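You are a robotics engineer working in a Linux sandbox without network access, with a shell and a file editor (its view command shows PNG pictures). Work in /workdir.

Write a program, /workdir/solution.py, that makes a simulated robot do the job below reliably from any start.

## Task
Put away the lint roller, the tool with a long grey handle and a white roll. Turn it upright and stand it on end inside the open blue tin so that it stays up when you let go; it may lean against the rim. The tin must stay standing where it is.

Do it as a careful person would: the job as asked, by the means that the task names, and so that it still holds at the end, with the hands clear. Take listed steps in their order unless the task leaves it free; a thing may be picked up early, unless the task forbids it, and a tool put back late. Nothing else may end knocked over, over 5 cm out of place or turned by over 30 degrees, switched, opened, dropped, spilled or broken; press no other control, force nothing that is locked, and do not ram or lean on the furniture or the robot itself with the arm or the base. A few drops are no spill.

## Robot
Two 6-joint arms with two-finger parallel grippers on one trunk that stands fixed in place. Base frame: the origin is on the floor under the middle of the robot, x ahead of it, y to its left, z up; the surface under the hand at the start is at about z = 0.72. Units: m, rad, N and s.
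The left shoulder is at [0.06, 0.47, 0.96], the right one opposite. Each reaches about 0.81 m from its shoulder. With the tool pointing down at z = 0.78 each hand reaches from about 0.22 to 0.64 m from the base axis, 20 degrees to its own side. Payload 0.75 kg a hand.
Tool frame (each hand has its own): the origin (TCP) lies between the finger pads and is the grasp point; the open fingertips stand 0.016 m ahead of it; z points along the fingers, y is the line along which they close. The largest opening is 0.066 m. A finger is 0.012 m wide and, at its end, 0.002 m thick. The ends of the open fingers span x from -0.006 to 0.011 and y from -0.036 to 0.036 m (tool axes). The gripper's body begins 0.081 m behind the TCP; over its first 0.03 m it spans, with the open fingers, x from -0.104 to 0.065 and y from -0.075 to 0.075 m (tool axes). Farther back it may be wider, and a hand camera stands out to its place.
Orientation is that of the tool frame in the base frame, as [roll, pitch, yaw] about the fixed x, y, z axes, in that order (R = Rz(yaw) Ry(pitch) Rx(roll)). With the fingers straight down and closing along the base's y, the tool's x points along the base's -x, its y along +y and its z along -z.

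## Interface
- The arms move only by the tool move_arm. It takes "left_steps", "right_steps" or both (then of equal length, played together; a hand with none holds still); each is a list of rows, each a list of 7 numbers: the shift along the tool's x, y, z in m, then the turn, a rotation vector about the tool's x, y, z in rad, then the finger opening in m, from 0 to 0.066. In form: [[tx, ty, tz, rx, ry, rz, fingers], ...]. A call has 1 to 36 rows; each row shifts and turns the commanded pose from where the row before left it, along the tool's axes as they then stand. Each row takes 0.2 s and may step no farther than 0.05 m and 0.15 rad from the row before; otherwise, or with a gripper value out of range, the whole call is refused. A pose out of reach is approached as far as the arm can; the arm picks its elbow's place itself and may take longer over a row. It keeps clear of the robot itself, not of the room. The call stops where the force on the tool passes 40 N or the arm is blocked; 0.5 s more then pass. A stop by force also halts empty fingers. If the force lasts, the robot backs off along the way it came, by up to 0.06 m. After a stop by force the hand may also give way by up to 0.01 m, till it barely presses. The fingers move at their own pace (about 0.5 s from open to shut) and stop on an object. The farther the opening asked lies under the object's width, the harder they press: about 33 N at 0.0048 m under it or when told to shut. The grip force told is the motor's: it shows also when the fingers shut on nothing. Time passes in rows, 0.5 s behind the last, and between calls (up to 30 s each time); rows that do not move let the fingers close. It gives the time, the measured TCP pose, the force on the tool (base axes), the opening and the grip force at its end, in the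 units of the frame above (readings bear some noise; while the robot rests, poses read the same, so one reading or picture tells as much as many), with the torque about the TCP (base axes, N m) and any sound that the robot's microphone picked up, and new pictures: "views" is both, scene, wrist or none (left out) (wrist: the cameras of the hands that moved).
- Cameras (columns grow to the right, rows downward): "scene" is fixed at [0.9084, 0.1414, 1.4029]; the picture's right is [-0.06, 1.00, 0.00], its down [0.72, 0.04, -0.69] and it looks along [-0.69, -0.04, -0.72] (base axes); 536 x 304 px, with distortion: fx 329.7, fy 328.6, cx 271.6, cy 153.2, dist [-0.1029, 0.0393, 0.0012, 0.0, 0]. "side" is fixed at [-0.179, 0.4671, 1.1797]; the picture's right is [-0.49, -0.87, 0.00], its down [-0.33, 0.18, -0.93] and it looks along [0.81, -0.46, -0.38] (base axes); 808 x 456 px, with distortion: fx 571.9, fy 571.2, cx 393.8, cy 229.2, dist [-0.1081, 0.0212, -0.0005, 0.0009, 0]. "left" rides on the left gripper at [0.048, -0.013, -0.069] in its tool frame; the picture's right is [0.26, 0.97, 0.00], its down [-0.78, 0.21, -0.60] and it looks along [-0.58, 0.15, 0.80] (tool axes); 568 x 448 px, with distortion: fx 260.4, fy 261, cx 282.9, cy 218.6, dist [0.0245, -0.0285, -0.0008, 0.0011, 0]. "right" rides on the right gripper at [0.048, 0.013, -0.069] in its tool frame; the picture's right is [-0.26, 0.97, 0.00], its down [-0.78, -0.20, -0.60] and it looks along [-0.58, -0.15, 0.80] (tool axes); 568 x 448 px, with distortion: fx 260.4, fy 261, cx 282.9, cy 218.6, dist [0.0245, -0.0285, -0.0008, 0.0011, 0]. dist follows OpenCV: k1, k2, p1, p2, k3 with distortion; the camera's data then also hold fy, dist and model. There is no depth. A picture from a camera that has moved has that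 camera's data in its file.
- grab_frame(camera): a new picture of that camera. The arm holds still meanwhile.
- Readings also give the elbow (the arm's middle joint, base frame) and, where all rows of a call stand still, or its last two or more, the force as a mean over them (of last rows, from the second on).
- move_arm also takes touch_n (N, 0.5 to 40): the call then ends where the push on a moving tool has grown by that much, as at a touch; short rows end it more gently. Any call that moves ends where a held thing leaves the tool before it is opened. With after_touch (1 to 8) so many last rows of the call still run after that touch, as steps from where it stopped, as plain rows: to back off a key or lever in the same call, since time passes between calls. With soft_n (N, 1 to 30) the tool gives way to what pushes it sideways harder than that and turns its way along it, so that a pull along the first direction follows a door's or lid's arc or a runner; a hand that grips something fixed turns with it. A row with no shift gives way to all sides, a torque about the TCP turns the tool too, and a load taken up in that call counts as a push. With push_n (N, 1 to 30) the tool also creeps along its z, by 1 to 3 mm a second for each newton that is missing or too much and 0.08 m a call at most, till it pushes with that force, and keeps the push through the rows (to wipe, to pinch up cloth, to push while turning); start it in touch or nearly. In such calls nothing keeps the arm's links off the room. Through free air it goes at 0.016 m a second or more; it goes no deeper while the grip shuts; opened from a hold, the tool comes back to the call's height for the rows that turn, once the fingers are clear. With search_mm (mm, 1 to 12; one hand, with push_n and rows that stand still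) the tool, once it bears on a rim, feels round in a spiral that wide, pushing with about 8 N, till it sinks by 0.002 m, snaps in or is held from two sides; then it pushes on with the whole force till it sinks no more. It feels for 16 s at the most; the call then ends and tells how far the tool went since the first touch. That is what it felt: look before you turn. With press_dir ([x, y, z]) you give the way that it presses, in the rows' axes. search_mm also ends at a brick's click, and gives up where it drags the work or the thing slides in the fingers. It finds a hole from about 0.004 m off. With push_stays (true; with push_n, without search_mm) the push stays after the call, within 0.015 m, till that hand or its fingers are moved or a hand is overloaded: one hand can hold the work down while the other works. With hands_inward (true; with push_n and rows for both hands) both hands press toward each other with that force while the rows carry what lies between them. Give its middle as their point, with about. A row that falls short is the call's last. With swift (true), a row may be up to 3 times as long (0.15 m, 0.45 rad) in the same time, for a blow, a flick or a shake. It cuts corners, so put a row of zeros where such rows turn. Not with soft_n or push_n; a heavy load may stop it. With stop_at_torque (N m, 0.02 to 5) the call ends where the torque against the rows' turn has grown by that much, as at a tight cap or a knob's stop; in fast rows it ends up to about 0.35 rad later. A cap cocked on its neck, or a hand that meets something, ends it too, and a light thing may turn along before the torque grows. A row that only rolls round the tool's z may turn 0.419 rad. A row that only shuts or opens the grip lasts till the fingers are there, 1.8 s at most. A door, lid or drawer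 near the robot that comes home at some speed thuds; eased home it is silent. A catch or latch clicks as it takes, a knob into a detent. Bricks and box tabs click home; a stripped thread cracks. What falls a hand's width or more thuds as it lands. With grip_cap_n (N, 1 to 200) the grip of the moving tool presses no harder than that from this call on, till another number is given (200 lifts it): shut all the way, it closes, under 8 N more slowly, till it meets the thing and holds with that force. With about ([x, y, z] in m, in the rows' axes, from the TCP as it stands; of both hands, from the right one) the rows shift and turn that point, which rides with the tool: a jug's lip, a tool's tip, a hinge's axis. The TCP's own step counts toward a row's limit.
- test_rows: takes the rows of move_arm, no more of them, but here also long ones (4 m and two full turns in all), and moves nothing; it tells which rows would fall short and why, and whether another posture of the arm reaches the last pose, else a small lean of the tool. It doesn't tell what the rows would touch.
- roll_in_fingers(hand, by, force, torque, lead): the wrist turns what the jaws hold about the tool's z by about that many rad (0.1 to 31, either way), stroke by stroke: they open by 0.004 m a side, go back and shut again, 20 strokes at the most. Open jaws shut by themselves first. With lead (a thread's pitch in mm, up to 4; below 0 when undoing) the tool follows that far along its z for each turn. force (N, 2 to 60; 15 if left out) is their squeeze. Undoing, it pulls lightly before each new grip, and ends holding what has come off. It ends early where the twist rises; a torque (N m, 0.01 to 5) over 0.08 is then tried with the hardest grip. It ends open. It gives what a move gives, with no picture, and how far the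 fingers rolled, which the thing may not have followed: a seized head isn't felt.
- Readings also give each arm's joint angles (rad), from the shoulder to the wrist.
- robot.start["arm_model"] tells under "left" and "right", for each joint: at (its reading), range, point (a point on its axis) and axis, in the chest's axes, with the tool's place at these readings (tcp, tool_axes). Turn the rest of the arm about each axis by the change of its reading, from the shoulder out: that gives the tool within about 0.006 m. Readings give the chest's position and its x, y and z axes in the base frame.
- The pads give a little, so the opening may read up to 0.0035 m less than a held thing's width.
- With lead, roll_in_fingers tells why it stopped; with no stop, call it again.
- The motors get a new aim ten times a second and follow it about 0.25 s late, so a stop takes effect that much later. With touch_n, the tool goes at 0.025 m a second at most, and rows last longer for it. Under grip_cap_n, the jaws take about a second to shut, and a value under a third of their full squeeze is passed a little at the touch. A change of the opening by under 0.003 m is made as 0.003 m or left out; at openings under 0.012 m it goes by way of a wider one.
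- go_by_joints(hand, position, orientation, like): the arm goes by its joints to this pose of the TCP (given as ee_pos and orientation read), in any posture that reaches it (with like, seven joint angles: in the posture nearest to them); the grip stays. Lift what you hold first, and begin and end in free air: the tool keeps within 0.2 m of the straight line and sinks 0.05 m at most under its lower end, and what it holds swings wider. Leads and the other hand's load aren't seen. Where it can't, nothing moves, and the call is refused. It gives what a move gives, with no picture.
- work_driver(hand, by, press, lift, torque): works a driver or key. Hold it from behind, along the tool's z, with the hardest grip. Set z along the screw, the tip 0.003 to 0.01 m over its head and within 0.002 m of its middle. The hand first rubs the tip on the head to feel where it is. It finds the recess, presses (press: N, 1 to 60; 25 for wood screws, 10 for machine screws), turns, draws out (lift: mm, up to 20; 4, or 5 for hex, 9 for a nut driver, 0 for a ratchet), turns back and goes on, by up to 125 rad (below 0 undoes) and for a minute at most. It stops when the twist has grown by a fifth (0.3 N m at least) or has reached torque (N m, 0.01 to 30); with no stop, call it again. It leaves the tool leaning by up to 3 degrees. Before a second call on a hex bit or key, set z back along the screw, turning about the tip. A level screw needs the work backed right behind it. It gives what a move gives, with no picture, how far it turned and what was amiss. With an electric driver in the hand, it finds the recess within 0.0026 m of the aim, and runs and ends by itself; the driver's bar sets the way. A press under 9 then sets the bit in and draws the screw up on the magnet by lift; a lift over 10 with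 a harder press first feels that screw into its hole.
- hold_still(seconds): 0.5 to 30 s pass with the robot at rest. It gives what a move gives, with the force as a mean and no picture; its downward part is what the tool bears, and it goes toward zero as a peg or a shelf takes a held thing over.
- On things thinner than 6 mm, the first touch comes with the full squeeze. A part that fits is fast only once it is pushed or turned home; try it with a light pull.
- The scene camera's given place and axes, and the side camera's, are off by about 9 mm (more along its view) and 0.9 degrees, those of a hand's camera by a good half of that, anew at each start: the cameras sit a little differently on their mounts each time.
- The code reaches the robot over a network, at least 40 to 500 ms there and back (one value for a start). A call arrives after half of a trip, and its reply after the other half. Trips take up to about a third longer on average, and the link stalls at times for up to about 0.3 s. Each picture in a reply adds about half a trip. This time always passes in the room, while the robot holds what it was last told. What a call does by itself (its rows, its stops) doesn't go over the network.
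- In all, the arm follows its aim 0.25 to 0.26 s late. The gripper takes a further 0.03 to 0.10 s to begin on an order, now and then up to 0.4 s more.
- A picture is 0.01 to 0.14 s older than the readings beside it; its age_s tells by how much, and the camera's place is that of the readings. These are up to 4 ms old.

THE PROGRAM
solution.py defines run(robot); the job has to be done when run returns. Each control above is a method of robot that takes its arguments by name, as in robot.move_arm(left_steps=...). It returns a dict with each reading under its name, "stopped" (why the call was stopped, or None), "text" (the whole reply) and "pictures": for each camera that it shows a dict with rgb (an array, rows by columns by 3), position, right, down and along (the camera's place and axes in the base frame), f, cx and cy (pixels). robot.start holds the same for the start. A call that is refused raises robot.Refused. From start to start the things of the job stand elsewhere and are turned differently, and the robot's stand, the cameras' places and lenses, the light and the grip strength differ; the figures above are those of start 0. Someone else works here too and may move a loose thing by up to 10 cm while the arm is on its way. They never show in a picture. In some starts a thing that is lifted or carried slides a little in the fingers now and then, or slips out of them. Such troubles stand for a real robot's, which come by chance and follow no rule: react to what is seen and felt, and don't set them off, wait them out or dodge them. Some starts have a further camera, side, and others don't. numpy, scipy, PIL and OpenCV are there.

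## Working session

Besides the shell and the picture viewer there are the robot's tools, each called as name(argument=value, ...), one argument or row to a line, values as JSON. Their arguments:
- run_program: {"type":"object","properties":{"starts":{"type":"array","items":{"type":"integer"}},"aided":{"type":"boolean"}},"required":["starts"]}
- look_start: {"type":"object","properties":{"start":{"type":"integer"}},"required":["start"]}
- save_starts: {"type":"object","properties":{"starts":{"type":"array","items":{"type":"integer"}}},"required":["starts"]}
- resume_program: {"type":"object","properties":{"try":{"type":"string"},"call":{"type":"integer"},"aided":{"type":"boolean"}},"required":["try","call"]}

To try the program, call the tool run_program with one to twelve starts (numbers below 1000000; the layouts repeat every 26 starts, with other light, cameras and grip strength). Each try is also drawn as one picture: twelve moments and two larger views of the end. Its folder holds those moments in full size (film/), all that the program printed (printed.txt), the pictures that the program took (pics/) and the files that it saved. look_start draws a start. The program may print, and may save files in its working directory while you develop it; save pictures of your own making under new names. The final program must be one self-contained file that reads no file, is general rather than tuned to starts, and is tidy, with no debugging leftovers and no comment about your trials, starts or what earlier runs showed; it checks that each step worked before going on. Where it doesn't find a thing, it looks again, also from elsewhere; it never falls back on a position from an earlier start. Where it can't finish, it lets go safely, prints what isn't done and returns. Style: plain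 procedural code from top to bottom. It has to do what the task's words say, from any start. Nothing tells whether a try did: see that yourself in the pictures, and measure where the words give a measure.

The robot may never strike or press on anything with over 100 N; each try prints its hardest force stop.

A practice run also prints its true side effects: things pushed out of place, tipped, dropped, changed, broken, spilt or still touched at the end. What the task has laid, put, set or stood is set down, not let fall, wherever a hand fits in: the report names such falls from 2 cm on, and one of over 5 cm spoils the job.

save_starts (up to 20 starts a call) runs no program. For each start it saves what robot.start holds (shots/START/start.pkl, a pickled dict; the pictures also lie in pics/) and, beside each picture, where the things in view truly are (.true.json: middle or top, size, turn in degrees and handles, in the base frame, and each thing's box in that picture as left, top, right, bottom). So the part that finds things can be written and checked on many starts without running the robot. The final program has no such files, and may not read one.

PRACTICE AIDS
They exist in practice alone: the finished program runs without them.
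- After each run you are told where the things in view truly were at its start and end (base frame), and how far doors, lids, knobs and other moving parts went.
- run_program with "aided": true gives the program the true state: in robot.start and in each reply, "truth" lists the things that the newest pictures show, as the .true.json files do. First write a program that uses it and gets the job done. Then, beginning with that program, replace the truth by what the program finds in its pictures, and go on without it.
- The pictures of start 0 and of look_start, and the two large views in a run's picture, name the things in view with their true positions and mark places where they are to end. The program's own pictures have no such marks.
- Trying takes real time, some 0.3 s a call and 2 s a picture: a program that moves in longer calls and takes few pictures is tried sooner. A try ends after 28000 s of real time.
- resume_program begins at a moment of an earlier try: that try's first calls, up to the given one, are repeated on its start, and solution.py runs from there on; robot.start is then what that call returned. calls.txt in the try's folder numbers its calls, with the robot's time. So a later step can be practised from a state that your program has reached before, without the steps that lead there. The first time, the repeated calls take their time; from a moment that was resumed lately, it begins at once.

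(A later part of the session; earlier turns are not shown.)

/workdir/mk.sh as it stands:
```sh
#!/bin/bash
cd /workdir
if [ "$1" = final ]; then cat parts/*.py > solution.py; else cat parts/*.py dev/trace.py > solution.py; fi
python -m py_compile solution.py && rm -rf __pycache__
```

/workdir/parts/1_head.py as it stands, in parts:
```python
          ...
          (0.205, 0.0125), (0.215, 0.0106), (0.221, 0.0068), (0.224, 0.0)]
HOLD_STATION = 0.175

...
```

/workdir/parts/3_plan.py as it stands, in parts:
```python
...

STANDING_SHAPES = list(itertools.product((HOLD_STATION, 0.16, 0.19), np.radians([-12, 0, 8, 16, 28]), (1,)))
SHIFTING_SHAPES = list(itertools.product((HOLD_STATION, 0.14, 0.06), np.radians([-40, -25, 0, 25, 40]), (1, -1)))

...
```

run_program(
  starts=[0],
  aided=true,
)

```text
start 0: the program ran to its end; ended at 102 s after 67 calls; force stops 0; side effects: none; picture: runs/006_start0/film.png
truly, at the start (base frame, m): lint roller middle [0.454, 0.186, 0.746], turned -178.0 degrees; tin pegs top [0.563, 0.044, 0.724], turned 173.0 degrees; radio tuning knob middle [0.466, 0.442, 0.776], turned to 0.0 degrees (shut 0.0, open 270.0); radio volume knob middle [0.461, 0.489, 0.776], turned to 0.0 degrees (shut 0.0, open 270.0); radio middle [0.507, 0.546, 0.816], turned -84.0 degrees; pegs tin middle [0.563, 0.044, 0.775], turned 173.0 degrees; hand vacuum power button middle [0.674, -0.371, 0.872], slid to -0.0 (shut 0.0, open 0.002); hand vacuum middle [0.666, -0.292, 0.796], turned -84.0 degrees
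truly, at the end (base frame, m): lint roller middle [0.565, 0.042, 0.832], turned 145.0 degrees; radio tuning knob middle [0.466, 0.442, 0.776], turned to 0.0 degrees (shut 0.0, open 270.0); radio volume knob middle [0.461, 0.489, 0.776], turned to 0.0 degrees (shut 0.0, open 270.0); radio middle [0.507, 0.546, 0.816], turned -84.0 degrees; hand vacuum power button middle [0.674, -0.371, 0.872], slid to -0.0 (shut 0.0, open 0.002); hand vacuum middle [0.666, -0.292, 0.796], turned -84.0 degrees
truly, parts that move: radio tuning knob turns from 0 (shut) to 270 (open) degrees: 0 at the start, 0 to 0 on the way, 0 at the end; radio volume knob turns from 0 (shut) to 270 (open) degrees: 0 at the start, 0 to 0 on the way, 0 at the end; hand vacuum power button slides from 0 (shut) to 2 (open) mm: -0 at the start, -0 to -0 on the way, -0 at the end
The lint roller stands in the tin.
```

```bash
cd /workdir; cat runs/006_start0/trace.txt
```

```text
#1 3.6 travel l to [0.375 0.372 1.04 ] dp [-2.  0.  8.] way [ 0.076 -0.337  0.135 -0.001  0.189  1.149] lead [  5. -15.   8.  -0.   3.   6.] F 15 st 0.433 gap 0.066 j5 0.0
#2 7.7 travel r to [ 0.375 -0.372  1.04 ] dp [-3. -1.  9.] way [-0.511 -0.624  0.583  0.002  0.023 -1.688] lead [  5. -10.   4. -10.   5.   6.] F 16 st 0.432 gap 0.066 j5 0.012
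#7 0.0 survey 1.0s tin (array([0.568, 0.042, 0.72 ]), array([75., 84., 72., 77.])) c [0.455 0.184 0.745] ax [0.999 0.041 0.006] seen [122.   0. 127. 121.] TRUE c [0.454, 0.186, 0.746] yaw -178.0 tilt 0 tin [0.563, 0.044, 0.775] mounts ['right', 'left']
plan 0.2s {'cost': np.float64(1.152372200298607), 'hand': 'left', 'shape': (0.175, np.float64(0.13962634015954636), 1), 'grip': (array([0.176, 0.   , 0.027]), array([-0.99 ,  0.   , -0.139])), 'sideways': np.float64(-0.17453292519943295), 'opening': 0.066, 'width': 0.025, 'lay': None}
#8 16.6 travel l to [0.524 0.198 0.812] dp [ 4. -4.  7.] way [-0.15   0.962 -0.649 -0.228 -0.245 -1.175] lead [-0.  8. -0. -6. -5.  2.] F 25 st 0.548 gap 0.066 j5 0.225
#9 17.8 travel l to [0.524 0.198 0.812] dp [ 3. -1.  2.] way [ 0.004  0.005  0.016 -0.002  0.001  0.006] lead [ 4.  5. 18. -7. -6.  5.] F 7 st 0.547 gap 0.066 j5 0.225
#13 0.0 lying 0.7s c [0.452 0.186 0.745] ax [0.999 0.041 0.003] seen [ 46.  83. 120.] err [ 4.2 -2.  -2.8 -0.6  1.3  3.9] all [array([ 46.,  83., 120.]), array([ 45.,  84., 120.])] TRUE c [0.454, 0.186, 0.746] yaw -178.0 tilt 0 tin [0.563, 0.044, 0.775]
#14 23.6 travel l to [0.518 0.196 0.775] dp [-0.  0.  1.] way [-0.017  0.04   0.056  0.011 -0.093  0.067] lead [ -3.   3.  23.  -1. -19.  12.] F 6 st 0.540 gap 0.066 j5 0.209
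#18 0.0 lying 0.7s c [0.45  0.186 0.746] ax [ 0.999  0.033 -0.006] seen [ 55.  72. 115.] err [ 2.8 -1.7 -2.8 -0.2  2.2  3.7] all [array([ 55.,  72., 115.]), array([  0.,  69., 119.])] TRUE c [0.454, 0.186, 0.746] yaw -178.0 tilt 0 tin [0.563, 0.044, 0.775]
#19 29.1 travel l to [0.517 0.19  0.75 ] dp [-2.  2. -2.] way [-0.007  0.045  0.004 -0.015 -0.064  0.018] lead [ -3.   7.   9.  -8. -12.   6.] F 7 st 0.538 gap 0.066 j5 0.22
#23 0.0 lying 0.7s c [0.448 0.188 0.748] ax [ 0.999  0.032 -0.021] seen [ 46.  66. 109.] err [ 2.4  1.  -4.1  0.1  2.   3.9] all [array([ 46.,  66., 109.]), array([  0.,  81., 111.])] TRUE c [0.454, 0.186, 0.746] yaw -178.0 tilt 0 tin [0.563, 0.044, 0.775]
#24 34.2 fingers left 0.0 0.0291 32.9
#25 37.6 travel l to [0.515 0.192 0.811] dp [ 4. -2.  4.] way [ 0.    -0.115 -0.013  0.012  0.124 -0.03 ] lead [ -3. -37.  -2.   2.   3.  -3.] F 15 st 0.540 gap 0.0294 j5 0.209
#29 0.0 held 0.3s grip (array([ 0.149, -0.023,  0.09 ]), array([-0.859,  0.092, -0.504])) end-foot [-204.  123.   24.] c [0.459 0.175 0.788] ax [0.908 0.122 0.402] seen [111.  57.  93.] tin (array([0.565, 0.039, 0.72 ]), array([83., 72., 76.])) all [array([20., 39., 68.]), array([111.,  57.,  93.])] TRUE c [0.462, 0.181, 0.788] yaw -172.0 tilt 23 tin [0.563, 0.044, 0.775]
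#30 45.6 travel l to [0.465 0.218 1.055] dp [ 0. -0.  5.] way [ 0.    -0.376 -0.155  0.011  0.52  -0.107] lead [ -1. -34.  -5.  -1.   2.  -6.] F 10 st 0.561 gap 0.0291 j5 0.194
#31 51.6 travel l to [0.571 0.048 1.061] dp [-1.  1. -1.] way [-0.212  0.047  0.241  0.193 -1.329  0.557] lead [ -3.   4.   7.  -4. -16.   3.] F 5 st 0.530 gap 0.0291 j5 -0.007
#32 55.0 travel r to [ 0.392 -0.136  1.   ] dp [-2.  1.  8.] way [ 0.498  0.106  0.248 -0.014 -1.115  0.889] lead [  0.  19.  10.  -1. -15.   4.] F 8 st 0.377 gap 0.066 j5 -0.012
#36 0.0 held 0.3s grip (array([ 0.109, -0.008,  0.14 ]), array([-0.616,  0.056, -0.786])) end-foot [ 57. -31. 175.] c [0.592 0.035 0.996] ax [-0.29   0.214  0.933] seen [ 75. 118.  70.] tin (array([0.566, 0.042, 0.72 ]), array([79., 53., 77.])) all [array([ 5., 15., 38.]), array([ 75., 118.,  70.])] TRUE c [0.591, 0.037, 1.001] yaw -38.0 tilt 110 tin [0.563, 0.044, 0.775]
#37 61.8 travel l to [0.557 0.048 1.033] dp [-1. -1.  2.] way [-0.013  0.129 -0.288 -0.01   0.475 -0.019] lead [-1.  2. -6. -9. -4.  0.] F 26 st 0.567 gap 0.0291 j5 -0.003
#41 0.0 held 0.3s grip (array([ 0.109, -0.008,  0.14 ]), array([-0.619,  0.064, -0.783])) end-foot [ -3.  -4. 137.] c [0.562 0.046 0.966] ax [-0.03   0.036  0.999] seen [ 95. 113.  83.] tin (array([0.568, 0.046, 0.72 ]), array([75., 62., 72.])) all [array([ 95., 113.,  83.]), array([ 94., 113.,  83.])] TRUE c [0.559, 0.044, 0.97] yaw -66.0 tilt 92 tin [0.563, 0.044, 0.775]
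#42 67.5 travel l to [0.557 0.05  0.984] dp [-0.  0. -0.] way [ 0.006 -0.001  0.172 -0.003 -0.177  0.017] lead [  4.   2.   8. -10. -11.  11.] F 9 st 0.547 gap 0.0291 j5 0.0
#46 0.0 held 0.4s grip (array([ 0.111, -0.009,  0.139]), array([-0.614,  0.062, -0.787])) end-foot [ 0.  0. 86.] c [0.561 0.05  0.914] ax [-0.042  0.037  0.998] seen [ 80. 110.  65.] tin (array([0.565, 0.046, 0.72 ]), array([68., 59., 68.])) all [array([ 80., 110.,  65.]), array([ 68., 115.,  53.])] TRUE c [0.561, 0.049, 0.919] yaw -58.0 tilt 92 tin [0.563, 0.044, 0.775]
#47 73.3 travel l to [0.559 0.048 0.934] dp [2. 1. 2.] way [-0.001  0.05   0.079 -0.002 -0.125  0.007] lead [ -0.   2.  18.  -5. -21.  -2.] F 8 st 0.538 gap 0.0291 j5 0.003
#51 0.0 held 0.4s grip (array([ 0.108, -0.004,  0.141]), array([-0.613,  0.054, -0.788])) end-foot [ 5.  2. 38.] c [0.569 0.05  0.867] ax [-0.047  0.024  0.999] seen [67. 81. 53.] tin (array([0.568, 0.046, 0.72 ]), array([69., 60., 68.])) all [array([67., 80., 53.]), array([67., 81., 53.])] TRUE c [0.565, 0.049, 0.872] yaw -49.0 tilt 92 tin [0.563, 0.044, 0.775]
#52 78.5 travel l to [0.559 0.047 0.9  ] dp [-1. -0. -1.] way [-0.006  0.04   0.053  0.007 -0.095 -0.029] lead [ -1.   4.   9. -10.  -8.   5.] F 7 st 0.529 gap 0.0291 j5 -0.016
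#56 0.0 held 0.3s grip (array([ 0.111, -0.007,  0.137]), array([-0.623,  0.044, -0.781])) end-foot [ 3. -0.  1.] c [0.561 0.046 0.83 ] ax [-0.045  0.017  0.999] seen [62. 65. 37.] tin (array([0.563, 0.045, 0.72 ]), array([71., 63., 73.])) all [array([61., 66., 36.]), array([62., 65., 37.])] TRUE c [0.562, 0.046, 0.833] yaw -58.0 tilt 92 tin [0.563, 0.044, 0.775]
#57 83.4 fingers left 0.066 0.066 0.1
#58 87.6 travel l to [0.512 0.085 0.965] dp [-1.  0.  2.] way [-0.001 -0.281  0.251  0.001  0.031 -0.001] lead [  1. -33.  10. -14.  -2.   9.] F 21 st 0.488 gap 0.066 j5 -0.017
#59 89.2 fingers left 0.066 0.066 0.1
#60 90.5 travel l to [0.511 0.085 0.967] dp [0. 0. 0.] way [ 0. -0.  0. -0. -0.  0.] lead [  1. -32.   7. -14.  -1.   9.] F 22 st 0.488 gap 0.066 j5 -0.017
#61 94.7 travel l to [0.375 0.372 1.04 ] dp [-3. -1.  6.] way [ 0.41  -0.511  0.28  -0.02   0.947  0.702] lead [ -1. -13.  -1.   2.  11.   1.] F 15 st 0.431 gap 0.066 j5 0.016
#62 98.3 travel r to [ 0.375 -0.372  1.04 ] dp [-1.  0. 10.] way [-0.495 -0.061 -0.247  0.015  1.105 -0.89 ] lead [  3. -13.  -9. -10.   4.   4.] F 10 st 0.434 gap 0.066 j5 0.016
#67 0.0 survey 0.8s tin (array([0.565, 0.042, 0.72 ]), array([71., 80., 66., 73.])) c [0.566 0.04  0.83 ] ax [ 0.    -0.008  1.   ] seen [69. 68. 70. 52.] TRUE c [0.565, 0.042, 0.832] yaw 145.0 tilt 90 tin [0.563, 0.044, 0.775] mounts ['right', 'left']
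```

View /workdir/runs/006_start0/film.png

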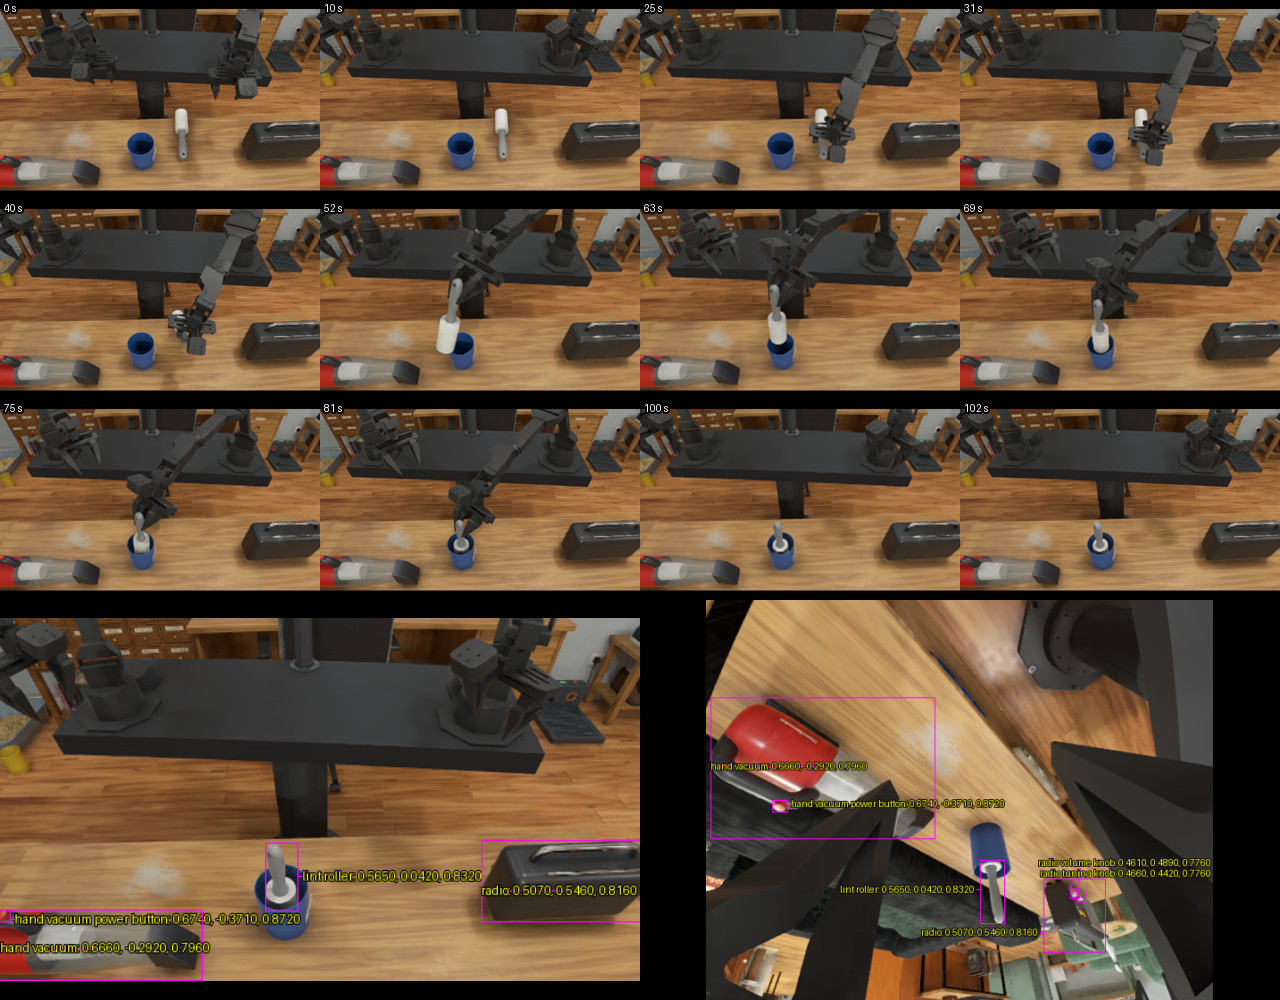

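```bash
cd /workdir; sed -i 's/^HOLD_STATION = 0.175/HOLD_STATION = 0.14/' parts/1_head.py; sed -i 's/(HOLD_STATION, 0.16, 0.19), np.radians/(HOLD_STATION, 0.16, 0.18), np.radians/; s/((HOLD_STATION, 0.14, 0.06), np.radians(\[-40, -25, 0, 25, 40\])/((HOLD_STATION, 0.17, 0.06), np.radians([-25, 0, 25, 40])/' parts/3_plan.py; ./mk.sh; grep -n "_SHAPES =" solution.py
```

```text
645:STANDING_SHAPES = list(itertools.product((HOLD_STATION, 0.16, 0.18), np.radians([-12, 0, 8, 16, 28]), (1,)))
646:SHIFTING_SHAPES = list(itertools.product((HOLD_STATION, 0.17, 0.06), np.radians([-25, 0, 25, 40]), (1, -1)))
```

run_program(
  starts=[0,1,3,4,5,6],
  aided=true,
)

```text
start 0: the program ran to its end; ended at 151 s after 95 calls; force stops 0; side effects: none; picture: runs/007_start0/film.png
truly, at the start (base frame, m): lint roller middle [0.454, 0.186, 0.746], turned -178.0 degrees; tin pegs top [0.563, 0.044, 0.724], turned 173.0 degrees; radio tuning knob middle [0.466, 0.442, 0.776], turned to 0.0 degrees (shut 0.0, open 270.0); radio volume knob middle [0.461, 0.489, 0.776], turned to 0.0 degrees (shut 0.0, open 270.0); radio middle [0.507, 0.546, 0.816], turned -84.0 degrees; pegs tin middle [0.563, 0.044, 0.775], turned 173.0 degrees; hand vacuum power button middle [0.674, -0.371, 0.872], slid to -0.0 (shut 0.0, open 0.002); hand vacuum middle [0.666, -0.292, 0.796], turned -84.0 degrees
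truly, at the end (base frame, m): lint roller middle [0.565, 0.042, 0.832], turned 147.0 degrees; radio tuning knob middle [0.466, 0.442, 0.776], turned to 0.0 degrees (shut 0.0, open 270.0); radio volume knob middle [0.461, 0.489, 0.776], turned to 0.0 degrees (shut 0.0, open 270.0); radio middle [0.507, 0.546, 0.816], turned -84.0 degrees; hand vacuum power button middle [0.674, -0.371, 0.872], slid to -0.0 (shut 0.0, open 0.002); hand vacuum middle [0.666, -0.292, 0.796], turned -84.0 degrees
truly, parts that move: radio tuning knob turns from 0 (shut) to 270 (open) degrees: 0 at the start, 0 to 0 on the way, 0 at the end; radio volume knob turns from 0 (shut) to 270 (open) degrees: 0 at the start, 0 to 0 on the way, 0 at the end; hand vacuum power button slides from 0 (shut) to 2 (open) mm: -0 at the start, -0 to -0 on the way, -0 at the end
The lint roller stands in the tin.

start 1: the program ran to its end; ended at 1114 s after 450 calls; force stops 2, the hardest at 64 N; side effects: none; picture: runs/007_start1/film.png
truly, at the start (base frame, m): lint roller middle [0.435, 0.211, 0.746], turned -34.0 degrees; tin pegs top [0.573, -0.023, 0.724], turned -115.0 degrees; radio tuning knob middle [0.46, 0.444, 0.776], turned to 0.0 degrees (shut 0.0, open 270.0); radio volume knob middle [0.455, 0.491, 0.776], turned to 0.0 degrees (shut 0.0, open 270.0); pegs tin middle [0.573, -0.023, 0.775], turned -115.0 degrees; radio middle [0.501, 0.548, 0.816], turned -84.0 degrees; hand vacuum power button middle [0.648, -0.372, 0.872], slid to -0.0 (shut 0.0, open 0.002); hand vacuum middle [0.64, -0.292, 0.796], turned -84.0 degrees
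truly, at the end (base frame, m): lint roller middle [0.453, 0.188, 0.746], turned 12.0 degrees; tin pegs top [0.573, -0.023, 0.724], turned -115.0 degrees; radio tuning knob middle [0.46, 0.444, 0.776], turned to 0.0 degrees (shut 0.0, open 270.0); radio volume knob middle [0.455, 0.491, 0.776], turned to 0.0 degrees (shut 0.0, open 270.0); radio middle [0.501, 0.548, 0.816], turned -84.0 degrees; hand vacuum power button middle [0.648, -0.372, 0.872], slid to -0.0 (shut 0.0, open 0.002); hand vacuum middle [0.64, -0.292, 0.796], turned -84.0 degrees
truly, parts that move: radio tuning knob turns from 0 (shut) to 270 (open) degrees: 0 at the start, 0 to 0 on the way, 0 at the end; radio volume knob turns from 0 (shut) to 270 (open) degrees: 0 at the start, 0 to 0 on the way, 0 at the end; hand vacuum power button slides from 0 (shut) to 2 (open) mm: -0 at the start, -0 to -0 on the way, -0 at the end
The roller is no longer where it was; looking for it again.
The roller is no longer where it was; looking for it again.
Not done: the lint roller is not in the tin.

start 3: the program ran to its end; ended at 97 s after 68 calls; force stops 0; side effects: none; picture: runs/007_start3/film.png
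truly, at the start (base frame, m): lint roller middle [0.561, 0.057, 0.746], turned 4.0 degrees; tin pegs top [0.392, -0.046, 0.724], turned 83.0 degrees; pegs tin middle [0.392, -0.046, 0.775], turned 83.0 degrees; radio tuning knob middle [0.436, 0.341, 0.776], turned to 0.0 degrees (shut 0.0, open 270.0); radio volume knob middle [0.435, 0.388, 0.776], turned to 0.0 degrees (shut 0.0, open 270.0); radio middle [0.485, 0.441, 0.816], turned -88.0 degrees; hand vacuum middle [0.623, -0.404, 0.796], turned -88.0 degrees; hand vacuum power button middle [0.626, -0.485, 0.872], slid to -0.0 (shut 0.0, open 0.002)
truly, at the end (base frame, m): lint roller middle [0.393, -0.045, 0.832], turned 99.0 degrees; tin pegs top [0.392, -0.046, 0.724], turned 83.0 degrees; radio middle [0.485, 0.441, 0.816], turned -88.0 degrees; radio volume knob middle [0.435, 0.388, 0.776], turned to 0.0 degrees (shut 0.0, open 270.0); radio tuning knob middle [0.436, 0.341, 0.776], turned to 0.0 degrees (shut 0.0, open 270.0); hand vacuum power button middle [0.626, -0.485, 0.872], slid to -0.0 (shut 0.0, open 0.002); hand vacuum middle [0.623, -0.404, 0.796], turned -88.0 degrees; pegs tin middle [0.392, -0.046, 0.775], turned 83.0 degrees
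truly, parts that move: radio tuning knob turns from 0 (shut) to 270 (open) degrees: 0 at the start, 0 to 0 on the way, 0 at the end; radio volume knob turns from 0 (shut) to 270 (open) degrees: 0 at the start, 0 to 0 on the way, 0 at the end; hand vacuum power button slides from 0 (shut) to 2 (open) mm: -0 at the start, -0 to -0 on the way, -0 at the end
The lint roller stands in the tin.

start 4: the program ran to its end; ended at 121 s after 83 calls; force stops 0; side effects: none; picture: runs/007_start4/film.png
truly, at the start (base frame, m): lint roller middle [0.524, 0.254, 0.746], turned 98.0 degrees; tin pegs top [0.4, -0.005, 0.724], turned 87.0 degrees; pegs tin middle [0.4, -0.005, 0.775], turned 87.0 degrees; radio tuning knob middle [0.458, 0.488, 0.776], turned to 0.0 degrees (shut 0.0, open 270.0); radio volume knob middle [0.456, 0.535, 0.776], turned to 0.0 degrees (shut 0.0, open 270.0); hand vacuum power button middle [0.613, -0.335, 0.872], slid to -0.0 (shut 0.0, open 0.002); hand vacuum middle [0.609, -0.254, 0.796], turned -87.0 degrees
truly, at the end (base frame, m): lint roller middle [0.399, -0.004, 0.832], turned 88.0 degrees; hand vacuum power button middle [0.613, -0.335, 0.872], slid to -0.0 (shut 0.0, open 0.002); radio tuning knob middle [0.458, 0.488, 0.776], turned to 0.0 degrees (shut 0.0, open 270.0); radio volume knob middle [0.456, 0.535, 0.776], turned to 0.0 degrees (shut 0.0, open 270.0); radio middle [0.504, 0.59, 0.816], turned -87.0 degrees; hand vacuum middle [0.609, -0.254, 0.796], turned -87.0 degrees
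truly, parts that move: radio tuning knob turns from 0 (shut) to 270 (open) degrees: 0 at the start, 0 to 0 on the way, 0 at the end; radio volume knob turns from 0 (shut) to 270 (open) degrees: 0 at the start, 0 to 0 on the way, 0 at the end; hand vacuum power button slides from 0 (shut) to 2 (open) mm: -0 at the start, -0 to -0 on the way, -0 at the end
The roller is no longer where it was; looking for it again.
The lint roller stands in the tin.

start 5: the program ran to its end; ended at 148 s after 83 calls; force stops 0; side effects: none; picture: runs/007_start5/film.png
truly, at the start (base frame, m): lint roller middle [0.449, 0.244, 0.746], turned 34.0 degrees; tin pegs top [0.484, 0.084, 0.724], turned -76.0 degrees; radio tuning knob middle [0.46, 0.459, 0.776], turned to 0.0 degrees (shut 0.0, open 270.0); radio volume knob middle [0.457, 0.506, 0.776], turned to 0.0 degrees (shut 0.0, open 270.0); radio middle [0.504, 0.561, 0.816], turned -86.0 degrees; pegs tin middle [0.484, 0.084, 0.775], turned -76.0 degrees
truly, at the end (base frame, m): lint roller middle [0.482, 0.082, 0.832], turned 133.0 degrees; tin pegs top [0.484, 0.084, 0.724], turned -76.0 degrees; radio tuning knob middle [0.46, 0.459, 0.776], turned to 0.0 degrees (shut 0.0, open 270.0); radio volume knob middle [0.457, 0.506, 0.776], turned to 0.0 degrees (shut 0.0, open 270.0); hand vacuum power button middle [0.648, -0.36, 0.872], slid to -0.0 (shut 0.0, open 0.002); radio middle [0.504, 0.561, 0.816], turned -86.0 degrees; hand vacuum middle [0.642, -0.28, 0.796], turned -86.0 degrees; pegs tin middle [0.484, 0.084, 0.775], turned -76.0 degrees
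truly, parts that move: radio tuning knob turns from 0 (shut) to 270 (open) degrees: 0 at the start, 0 to 0 on the way, 0 at the end; radio volume knob turns from 0 (shut) to 270 (open) degrees: 0 at the start, 0 to 0 on the way, 0 at the end; hand vacuum power button slides from 0 (shut) to 2 (open) mm: -0 at the start, -0 to -0 on the way, -0 at the end
The roller is no longer where it was; looking for it again.
The lint roller stands in the tin.

start 6: the program ran to its end; ended at 110 s after 88 calls; force stops 0; side effects: none; picture: runs/007_start6/film.png
truly, at the start (base frame, m): lint roller middle [0.49, 0.184, 0.746], turned 167.0 degrees; tin pegs top [0.545, 0.008, 0.724], turned 85.0 degrees; radio tuning knob middle [0.582, 0.348, 0.776], turned to 0.0 degrees (shut 0.0, open 270.0); pegs tin middle [0.545, 0.008, 0.775], turned 85.0 degrees; radio volume knob middle [0.586, 0.394, 0.776], turned to 0.0 degrees (shut 0.0, open 270.0); radio middle [0.641, 0.442, 0.816], turned -94.0 degrees
truly, at the end (base frame, m): lint roller middle [0.54, 0.004, 0.832], turned 130.0 degrees; tin pegs top [0.543, 0.003, 0.724], turned 84.0 degrees; hand vacuum power button middle [0.602, -0.487, 0.872], slid to -0.0 (shut 0.0, open 0.002); radio tuning knob middle [0.582, 0.348, 0.776], turned to 0.0 degrees (shut 0.0, open 270.0); radio volume knob middle [0.586, 0.394, 0.776], turned to 0.0 degrees (shut 0.0, open 270.0); hand vacuum middle [0.608, -0.407, 0.796], turned -94.0 degrees; radio middle [0.641, 0.442, 0.816], turned -94.0 degrees
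truly, parts that move: radio tuning knob turns from 0 (shut) to 270 (open) degrees: 0 at the start, 0 to 0 on the way, 0 at the end; radio volume knob turns from 0 (shut) to 270 (open) degrees: 0 at the start, 0 to 0 on the way, 0 at the end; hand vacuum power button slides from 0 (shut) to 2 (open) mm: -0 at the start, -0 to -0 on the way, -0 at the end
The roller is no longer where it was; looking for it again.
The lint roller stands in the tin.
```

```bash
cd /workdir; cat > dev/sh.sh <<'E'
#!/bin/bash
# short trace: no travel lines
grep -v ' travel ' /workdir/runs/$1/trace.txt | sed 's/np.float64//g; s/array//g; s/  */ /g; s/ tin (.*all/ all/; s/ tin \[.*\]//' | cut -c1-${2:-260}
E
chmod +x dev/sh.sh; for s in 0 3 4 5 6; do echo == $s; dev/sh.sh 007_start$s | grep -v lying | awk '/held/{n++; if(n>4) next} {print}'; done
```

```text
== 0
#7 0.0 survey 1.8s tin (([0.568, 0.041, 0.72 ]), ([75., 84., 72., 77.])) c [0.454 0.183 0.745] ax [0.999 0.041 0.006] seen [122. 0. 127. 120.] TRUE c [0.454, 0.186, 0.746] yaw -178.0 tilt 0
plan 0.4s {'cost': (1.8002886730531418), 'hand': 'left', 'shape': (0.14, (0.2792526803190927), 1), 'grip': (([0.138, 0. , 0.042]), ([-0.961, 0. , -0.276])), 'sideways': (-0.17453292519943295), 'opening': 0.066, 'width': 0.025, 'lay': None}
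#24 35.9 fingers left 0.0 0.0229 33.2
 !! STOP stopped in row 13 (left hand): the held thing left the tool; the commanded pose is now the measured one
#26 41.7 fingers left 0.066 0.0658 0.1
#28 47.5 fingers left 0.066 0.0658 0.0
#35 0.0 survey 1.4s tin (([0.567, 0.041, 0.72 ]), ([76., 83., 72., 77.])) c [0.474 0.18 0.745] ax [0.998 0.065 0.006] seen [116. 0. 127. 120.] TRUE c [0.474, 0.184, 0.746] yaw -176.0 tilt 0
plan 0.3s {'cost': (2.46572514354341), 'hand': 'left', 'shape': (0.14, (0.2792526803190927), 1), 'grip': (([0.138, 0. , 0.042]), ([-0.961, 0. , -0.276])), 'sideways': (-0.17453292519943295), 'opening': 0.066, 'width': 0.025, 'lay': None}
#52 80.3 fingers left 0.0 0.0229 33.1
#57 0.0 held 0.6s grip (([ 0.135, -0.014, 0.038]), ([-0.966, 0.056, -0.254])) end-foot [-199. 132. 94.] c [0.472 0.176 0.816] ax [0.999 0.038 0.019] seen [106. 62. 87.] all [([106., 61., 86.]), ([106., 62., 87.])] TRUE c [0.477, 0.181, 0.815] yaw -178.0 tilt 1
#64 0.0 held 0.6s grip (([0.129, 0.002, 0.046]), ([-0.941, 0.022, -0.337])) end-foot [ 18. 3. 173.] c [0.573 0.05 1.001] ax [-0.096 0.024 0.995] seen [ 82. 118. 77.] all [([ 82., 118., 77.]), ([ 83., 118., 76.])] TRUE c [0.575, 0.051, 1.006] yaw -34.0 tilt 94
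#69 0.0 held 0.5s grip (([0.129, 0.003, 0.045]), ([-0.944, 0.049, -0.326])) end-foot [ -2. -2. 135.] c [0.568 0.046 0.964] ax [0.03 0.005 1. ] seen [ 88. 114. 73.] all [([ 88., 114., 73.]), ([ 88., 114., 72.])] TRUE c [0.567, 0.043, 0.968] yaw -170.0 tilt 88
#85 131.0 fingers left 0.066 0.0655 0.1
#87 137.1 fingers left 0.066 0.0655 0.0
#95 0.0 survey 1.1s tin (([0.569, 0.045, 0.72 ]), ([71., 37., 65., 73.])) c [0.57 0.042 0.829] ax [ 0.01 -0.001 1. ] seen [60. 29. 71. 51.] TRUE c [0.565, 0.042, 0.832] yaw 147.0 tilt 90
== 3
#7 0.0 survey 1.0s tin (([ 0.389, -0.049, 0.72 ]), ([ 0., 49., 74., 72.])) c [0.561 0.055 0.746] ax [-0.997 -0.075 0.003] seen [126. 116. 132. 89.] TRUE c [0.561, 0.057, 0.746] yaw 4.0 tilt 0
plan 0.2s {'cost': (1.3811941810973525), 'hand': 'left', 'shape': (0.14, (0.4886921905584123), 1), 'grip': (([0.127, 0. , 0.07 ]), ([-0.883, 0. , -0.469])), 'sideways': (0.17453292519943295), 'opening': 0.066, 'width': 0.025, 'lay': None}
#24 31.4 fingers left 0.0 0.0234 28.1
#29 0.0 held 0.5s grip (([0.125, 0.003, 0.063]), ([-0.897, 0.013, -0.442])) end-foot [278. 112. 87.] c [0.561 0.058 0.808] ax [-0.997 -0.077 0.002] seen [106. 101. 75.] all [([106., 101., 75.]), ([106., 101., 51.])] TRUE c [0.559, 0.059, 0.807] yaw 4.0 tilt 1
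#37 0.0 held 0.6s grip (([ 0.118, -0.01 , 0.07 ]), ([-0.871, 0.039, -0.49 ])) end-foot [ -9. -17. 169.] c [ 0.381 -0.057 0.998] ax [-0.009 0.06 0.998] seen [ 72. 113. 92.] all [([ 73., 107., 53.]), ([ 72., 113., 92.])] TRUE c [0.381, -0.055, 1.001] yaw -88.0 t
#42 0.0 held 0.4s grip (([ 0.119, -0.011, 0.069]), ([-0.87 , 0.046, -0.491])) end-foot [ 2. 2. 139.] c [ 0.391 -0.044 0.967] ax [-0.005 0.007 1. ] seen [ 81. 114. 93.] all [([ 81., 114., 93.]), ([ 80., 113., 94.])] TRUE c [0.392, -0.043, 0.97] yaw -72.0 tilt 9
#47 0.0 held 0.5s grip (([ 0.119, -0.01 , 0.069]), ([-0.872, 0.043, -0.488])) end-foot [ 4. 3. 87.] c [ 0.393 -0.045 0.916] ax [-0.001 -0.009 1. ] seen [86. 89. 74.] all [([86., 89., 74.]), ([86., 89., 74.])] TRUE c [0.395, -0.043, 0.919] yaw 66.0 tilt 90
#58 79.7 fingers left 0.066 0.066 0.2
#60 85.3 fingers left 0.066 0.066 0.0
#68 0.0 survey 1.0s tin (([ 0.391, -0.044, 0.72 ]), ([ 0., 21., 69., 70.])) c [ 0.393 -0.044 0.829] ax [0.008 0.003 1. ] seen [ 8. 12. 73. 55.] TRUE c [0.393, -0.045, 0.832] yaw 99.0 tilt 90
== 4
#7 0.0 survey 0.9s tin (([ 0.4 , -0.011, 0.72 ]), ([ 0., 67., 73., 44.])) c [0.523 0.254 0.745] ax [ 0.151 -0.988 0.008] seen [129. 120. 126. 131.] TRUE c [0.524, 0.254, 0.746] yaw 98.0 tilt 0
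plan 0.2s {'cost': (1.7169873221575487), 'hand': 'left', 'shape': (0.14, (0.2792526803190927), 1), 'grip': (([0.138, 0. , 0.042]), ([-0.961, 0. , -0.276])), 'sideways': (0.17453292519943295), 'opening': 0.066, 'width': 0.025, 'lay': None}
#15 25.9 fingers left 0.066 0.0661 0.0
#22 0.0 survey 0.8s tin (([ 0.4 , -0.01, 0.72]), ([40., 63., 73., 44.])) c [0.574 0.183 0.746] ax [ 0.189 -0.982 0.013] seen [126. 118. 126. 131.] TRUE c [0.575, 0.182, 0.746] yaw 101.0 tilt 0
plan 0.2s {'cost': (5.868842541988033), 'hand': 'left', 'shape': (0.14, (0.0), 1), 'grip': (([0.143, 0. , 0.005]), ([-1., 0., -0.])), 'sideways': (0.3490658503988659), 'opening': 0.052, 'width': 0.025, 'lay': None}
#29 44.9 fingers left 0.052 0.052 0.1
#40 56.6 fingers left 0.0 0.0241 27.5
#45 0.0 held 0.6s grip (([ 0.138, -0.006, 0.038]), ([-0.973, 0.04 , -0.225])) end-foot [162. 295. 62.] c [0.578 0.179 0.807] ax [ 0.158 -0.962 0.224] seen [48. 54. 93.] all [([44., 45., 96.]), ([48., 54., 93.])] TRUE c [0.58, 0.179, 0.802] yaw 99.0 tilt 21
#52 0.0 held 0.6s grip (([ 0.133, -0.002, 0.052]), ([-0.958, 0.044, -0.285])) end-foot [ 8. -7. 169.] c [ 0.406 -0.014 0.997] ax [-0.025 0.05 0.998] seen [ 83. 119. 82.] all [([ 83., 117., 82.]), ([ 83., 119., 82.])] TRUE c [0.406, -0.007, 1.0] yaw -69.0 tilt 
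#57 0.0 held 0.6s grip (([ 0.133, -0.001, 0.05 ]), ([-0.957, 0.043, -0.287])) end-foot [ -1. -1. 138.] c [ 0.399 -0.011 0.967] ax [-0.007 0.012 1. ] seen [ 84. 123. 79.] all [([ 84., 123., 79.]), ([ 84., 123., 79.])] TRUE c [0.399, -0.006, 0.969] yaw -106.0 ti
#62 0.0 held 0.5s grip (([ 0.132, -0.001, 0.054]), ([-0.958, 0.042, -0.285])) end-foot [ 1. 0. 87.] c [ 0.403 -0.014 0.916] ax [-0.003 -0.006 1. ] seen [ 93. 108. 79.] all [([ 90., 107., 14.]), ([ 93., 108., 79.])] TRUE c [0.401, -0.006, 0.919] yaw 106.0 tilt 
#73 102.4 fingers left 0.066 0.0661 0.0
#75 107.9 fingers left 0.066 0.0661 0.1
#83 0.0 survey 1.1s tin (([ 0.402, -0.012, 0.72 ]), ([38., 79., 67., 36.])) c [ 0.402 -0.012 0.83 ] ax [-0.003 0.012 1. ] seen [34. 76. 71. 64.] TRUE c [0.399, -0.004, 0.832] yaw 88.0 tilt 90
== 5
#7 0.0 survey 1.3s tin (([0.485, 0.081, 0.72 ]), ([75., 75., 47., 84.])) c [0.453 0.244 0.746] ax [-0.825 -0.566 0.001] seen [111. 94. 132. 102.] TRUE c [0.449, 0.244, 0.746] yaw 34.0 tilt 0
plan 0.3s {'cost': (1.6052189979781697), 'hand': 'left', 'shape': (0.16, (0.2792526803190927), 1), 'grip': (([0.157, 0. , 0.047]), ([-0.961, 0. , -0.276])), 'sideways': (0.17453292519943295), 'opening': 0.066, 'width': 0.025, 'lay': None}
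#15 30.6 fingers left 0.066 0.066 0.1
#22 0.0 survey 1.1s tin (([0.488, 0.082, 0.72 ]), ([76., 75., 48., 84.])) c [0.538 0.271 0.745] ax [-0.824 -0.566 0.013] seen [127. 0. 129. 76.] TRUE c [0.532, 0.27, 0.746] yaw 34.0 tilt 0
plan 0.3s {'cost': (1.259600024237376), 'hand': 'left', 'shape': (0.14, (0.2792526803190927), 1), 'grip': (([0.138, 0. , 0.036]), ([-0.961, 0. , -0.276])), 'sideways': (0.0), 'opening': 0.066, 'width': 0.025, 'lay': None}
#39 67.0 fingers left 0.0 0.0211 32.5
#44 0.0 held 0.4s grip (([0.142, 0.007, 0.023]), ([-0.983, -0.013, -0.185])) end-foot [144. 248. 98.] c [0.542 0.273 0.816] ax [-0.822 -0.569 -0.022] seen [83. 99. 91.] all [([83., 99., 91.]), ([83., 99., 91.])] TRUE c [0.534, 0.268, 0.814] yaw 35.0 tilt 1
#52 0.0 held 0.6s grip (([ 0.137, -0.015, 0.042]), ([-0.967, -0.004, -0.254])) end-foot [ -4. -33. 168.] c [0.481 0.059 0.996] ax [-0.048 0.055 0.997] seen [ 81. 105. 94.] all [None, ([ 81., 105., 94.])] TRUE c [0.474, 0.056, 1.0] yaw -50.0 tilt 94
#57 0.0 held 0.7s grip (([ 0.135, -0.016, 0.043]), ([-0.969, -0.013, -0.246])) end-foot [ -1. 2. 135.] c [0.49 0.085 0.964] ax [ 0.008 -0.011 1. ] seen [ 78. 109. 101.] all [([ 78., 109., 101.]), ([ 78., 109., 101.])] TRUE c [0.483, 0.084, 0.967] yaw 150.0 til
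#62 0.0 held 0.6s grip (([ 0.135, -0.019, 0.044]), ([-0.967, -0.001, -0.253])) end-foot [-3. -2. 83.] c [0.489 0.083 0.912] ax [0.002 0.008 1. ] seen [ 74. 115. 79.] all [([ 74., 115., 79.]), ([ 68., 117., 52.])] TRUE c [0.481, 0.082, 0.915] yaw -156.0 tilt 90
#73 125.9 fingers left 0.066 0.0653 0.0
#75 131.8 fingers left 0.066 0.0653 0.1
#83 0.0 survey 1.2s tin (([0.486, 0.082, 0.72 ]), ([76., 71., 40., 81.])) c [0.485 0.081 0.83 ] ax [-0.008 0.007 1. ] seen [57. 76. 63. 53.] TRUE c [0.482, 0.082, 0.832] yaw 133.0 tilt 90
== 6
#7 0.0 survey 1.2s tin (([0.546, 0.002, 0.72 ]), ([84., 84., 39., 76.])) c [0.484 0.179 0.745] ax [ 0.976 -0.216 0.001] seen [113. 0. 134. 110.] TRUE c [0.49, 0.184, 0.746] yaw 167.0 tilt 0
plan 0.2s {'cost': (3.597611212068287), 'hand': 'left', 'shape': (0.14, (0.13962634015954636), 1), 'grip': (([0.142, 0. , 0.022]), ([-0.99 , 0. , -0.139])), 'sideways': (-0.17453292519943295), 'opening': 0.066, 'width': 0.025, 'lay': None}
#15 22.4 fingers left 0.066 0.0659 0.1
#22 0.0 survey 1.0s tin (([ 0.552, -0.005, 0.72 ]), ([67., 84., 58., 73.])) c [0.507 0.078 0.746] ax [ 0.917 -0.398 -0.024] seen [105. 0. 133. 0.] TRUE c [0.501, 0.09, 0.746] yaw 157.0 tilt 36
plan 0.2s {'cost': (15.755296278958406), 'hand': 'left', 'shape': (0.14, (-0.20943951023931956), 1), 'grip': (([ 0.14 , 0. , -0.018]), ([-0.978, 0. , 0.208])), 'sideways': (-0.5235987755982988), 'opening': 0.052, 'width': 0.025, 'lay': None}
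#29 41.0 fingers left 0.052 0.0521 0.1
#40 50.2 fingers left 0.0 0.0241 33.3
#45 0.0 held 0.4s grip (([ 0.137, -0. , 0.065]), ([-0.953, -0.027, -0.301])) end-foot [-144. 93. 24.] c [0.496 0.076 0.792] ax [ 0.892 -0.125 0.435] seen [90. 80. 22.] all [None, ([90., 80., 22.])] TRUE c [0.498, 0.082, 0.791] yaw 171.0 tilt 44
#52 0.0 held 0.5s grip (([ 0.119, -0.01 , 0.101]), ([-0.84 , -0.051, -0.54 ])) end-foot [ 30. -30. 173.] c [ 0.551 -0.022 0.998] ax [-0.215 0.151 0.965] seen [ 85. 121. 103.] all [([43., 80., 50.]), ([ 85., 121., 103.])] TRUE c [0.548, -0.012, 1.002] yaw -34.0
#57 0.0 held 0.6s grip (([ 0.117, -0.009, 0.098]), ([-0.835, -0.066, -0.547])) end-foot [ 8. 5. 138.] c [ 0.546 -0.003 0.967] ax [-0.019 -0.005 1. ] seen [ 88. 114. 109.] all [([ 88., 114., 109.]), ([ 89., 115., 102.])] TRUE c [0.548, 0.006, 0.971] yaw 42.0 ti
#62 0.0 held 0.5s grip (([ 0.117, -0.007, 0.099]), ([-0.835, -0.067, -0.547])) end-foot [ -0. 0. 134.] c [ 0.542 -0.008 0.962] ax [ 0.007 -0.001 1. ] seen [ 88. 114. 100.] all [([ 88., 100., 110.]), ([ 88., 114., 100.])] TRUE c [0.543, 0.002, 0.966] yaw 153.0 
#78 92.5 fingers left 0.066 0.0659 0.1
#80 97.8 fingers left 0.066 0.0659 0.0
#88 0.0 survey 1.2s tin (([ 0.537, -0.005, 0.72 ]), ([80., 67., 14., 71.])) c [ 0.535 -0.005 0.829] ax [ 0.026 -0.022 0.999] seen [62. 74. 42. 63.] TRUE c [0.54, 0.004, 0.832] yaw 130.0 tilt 90
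```

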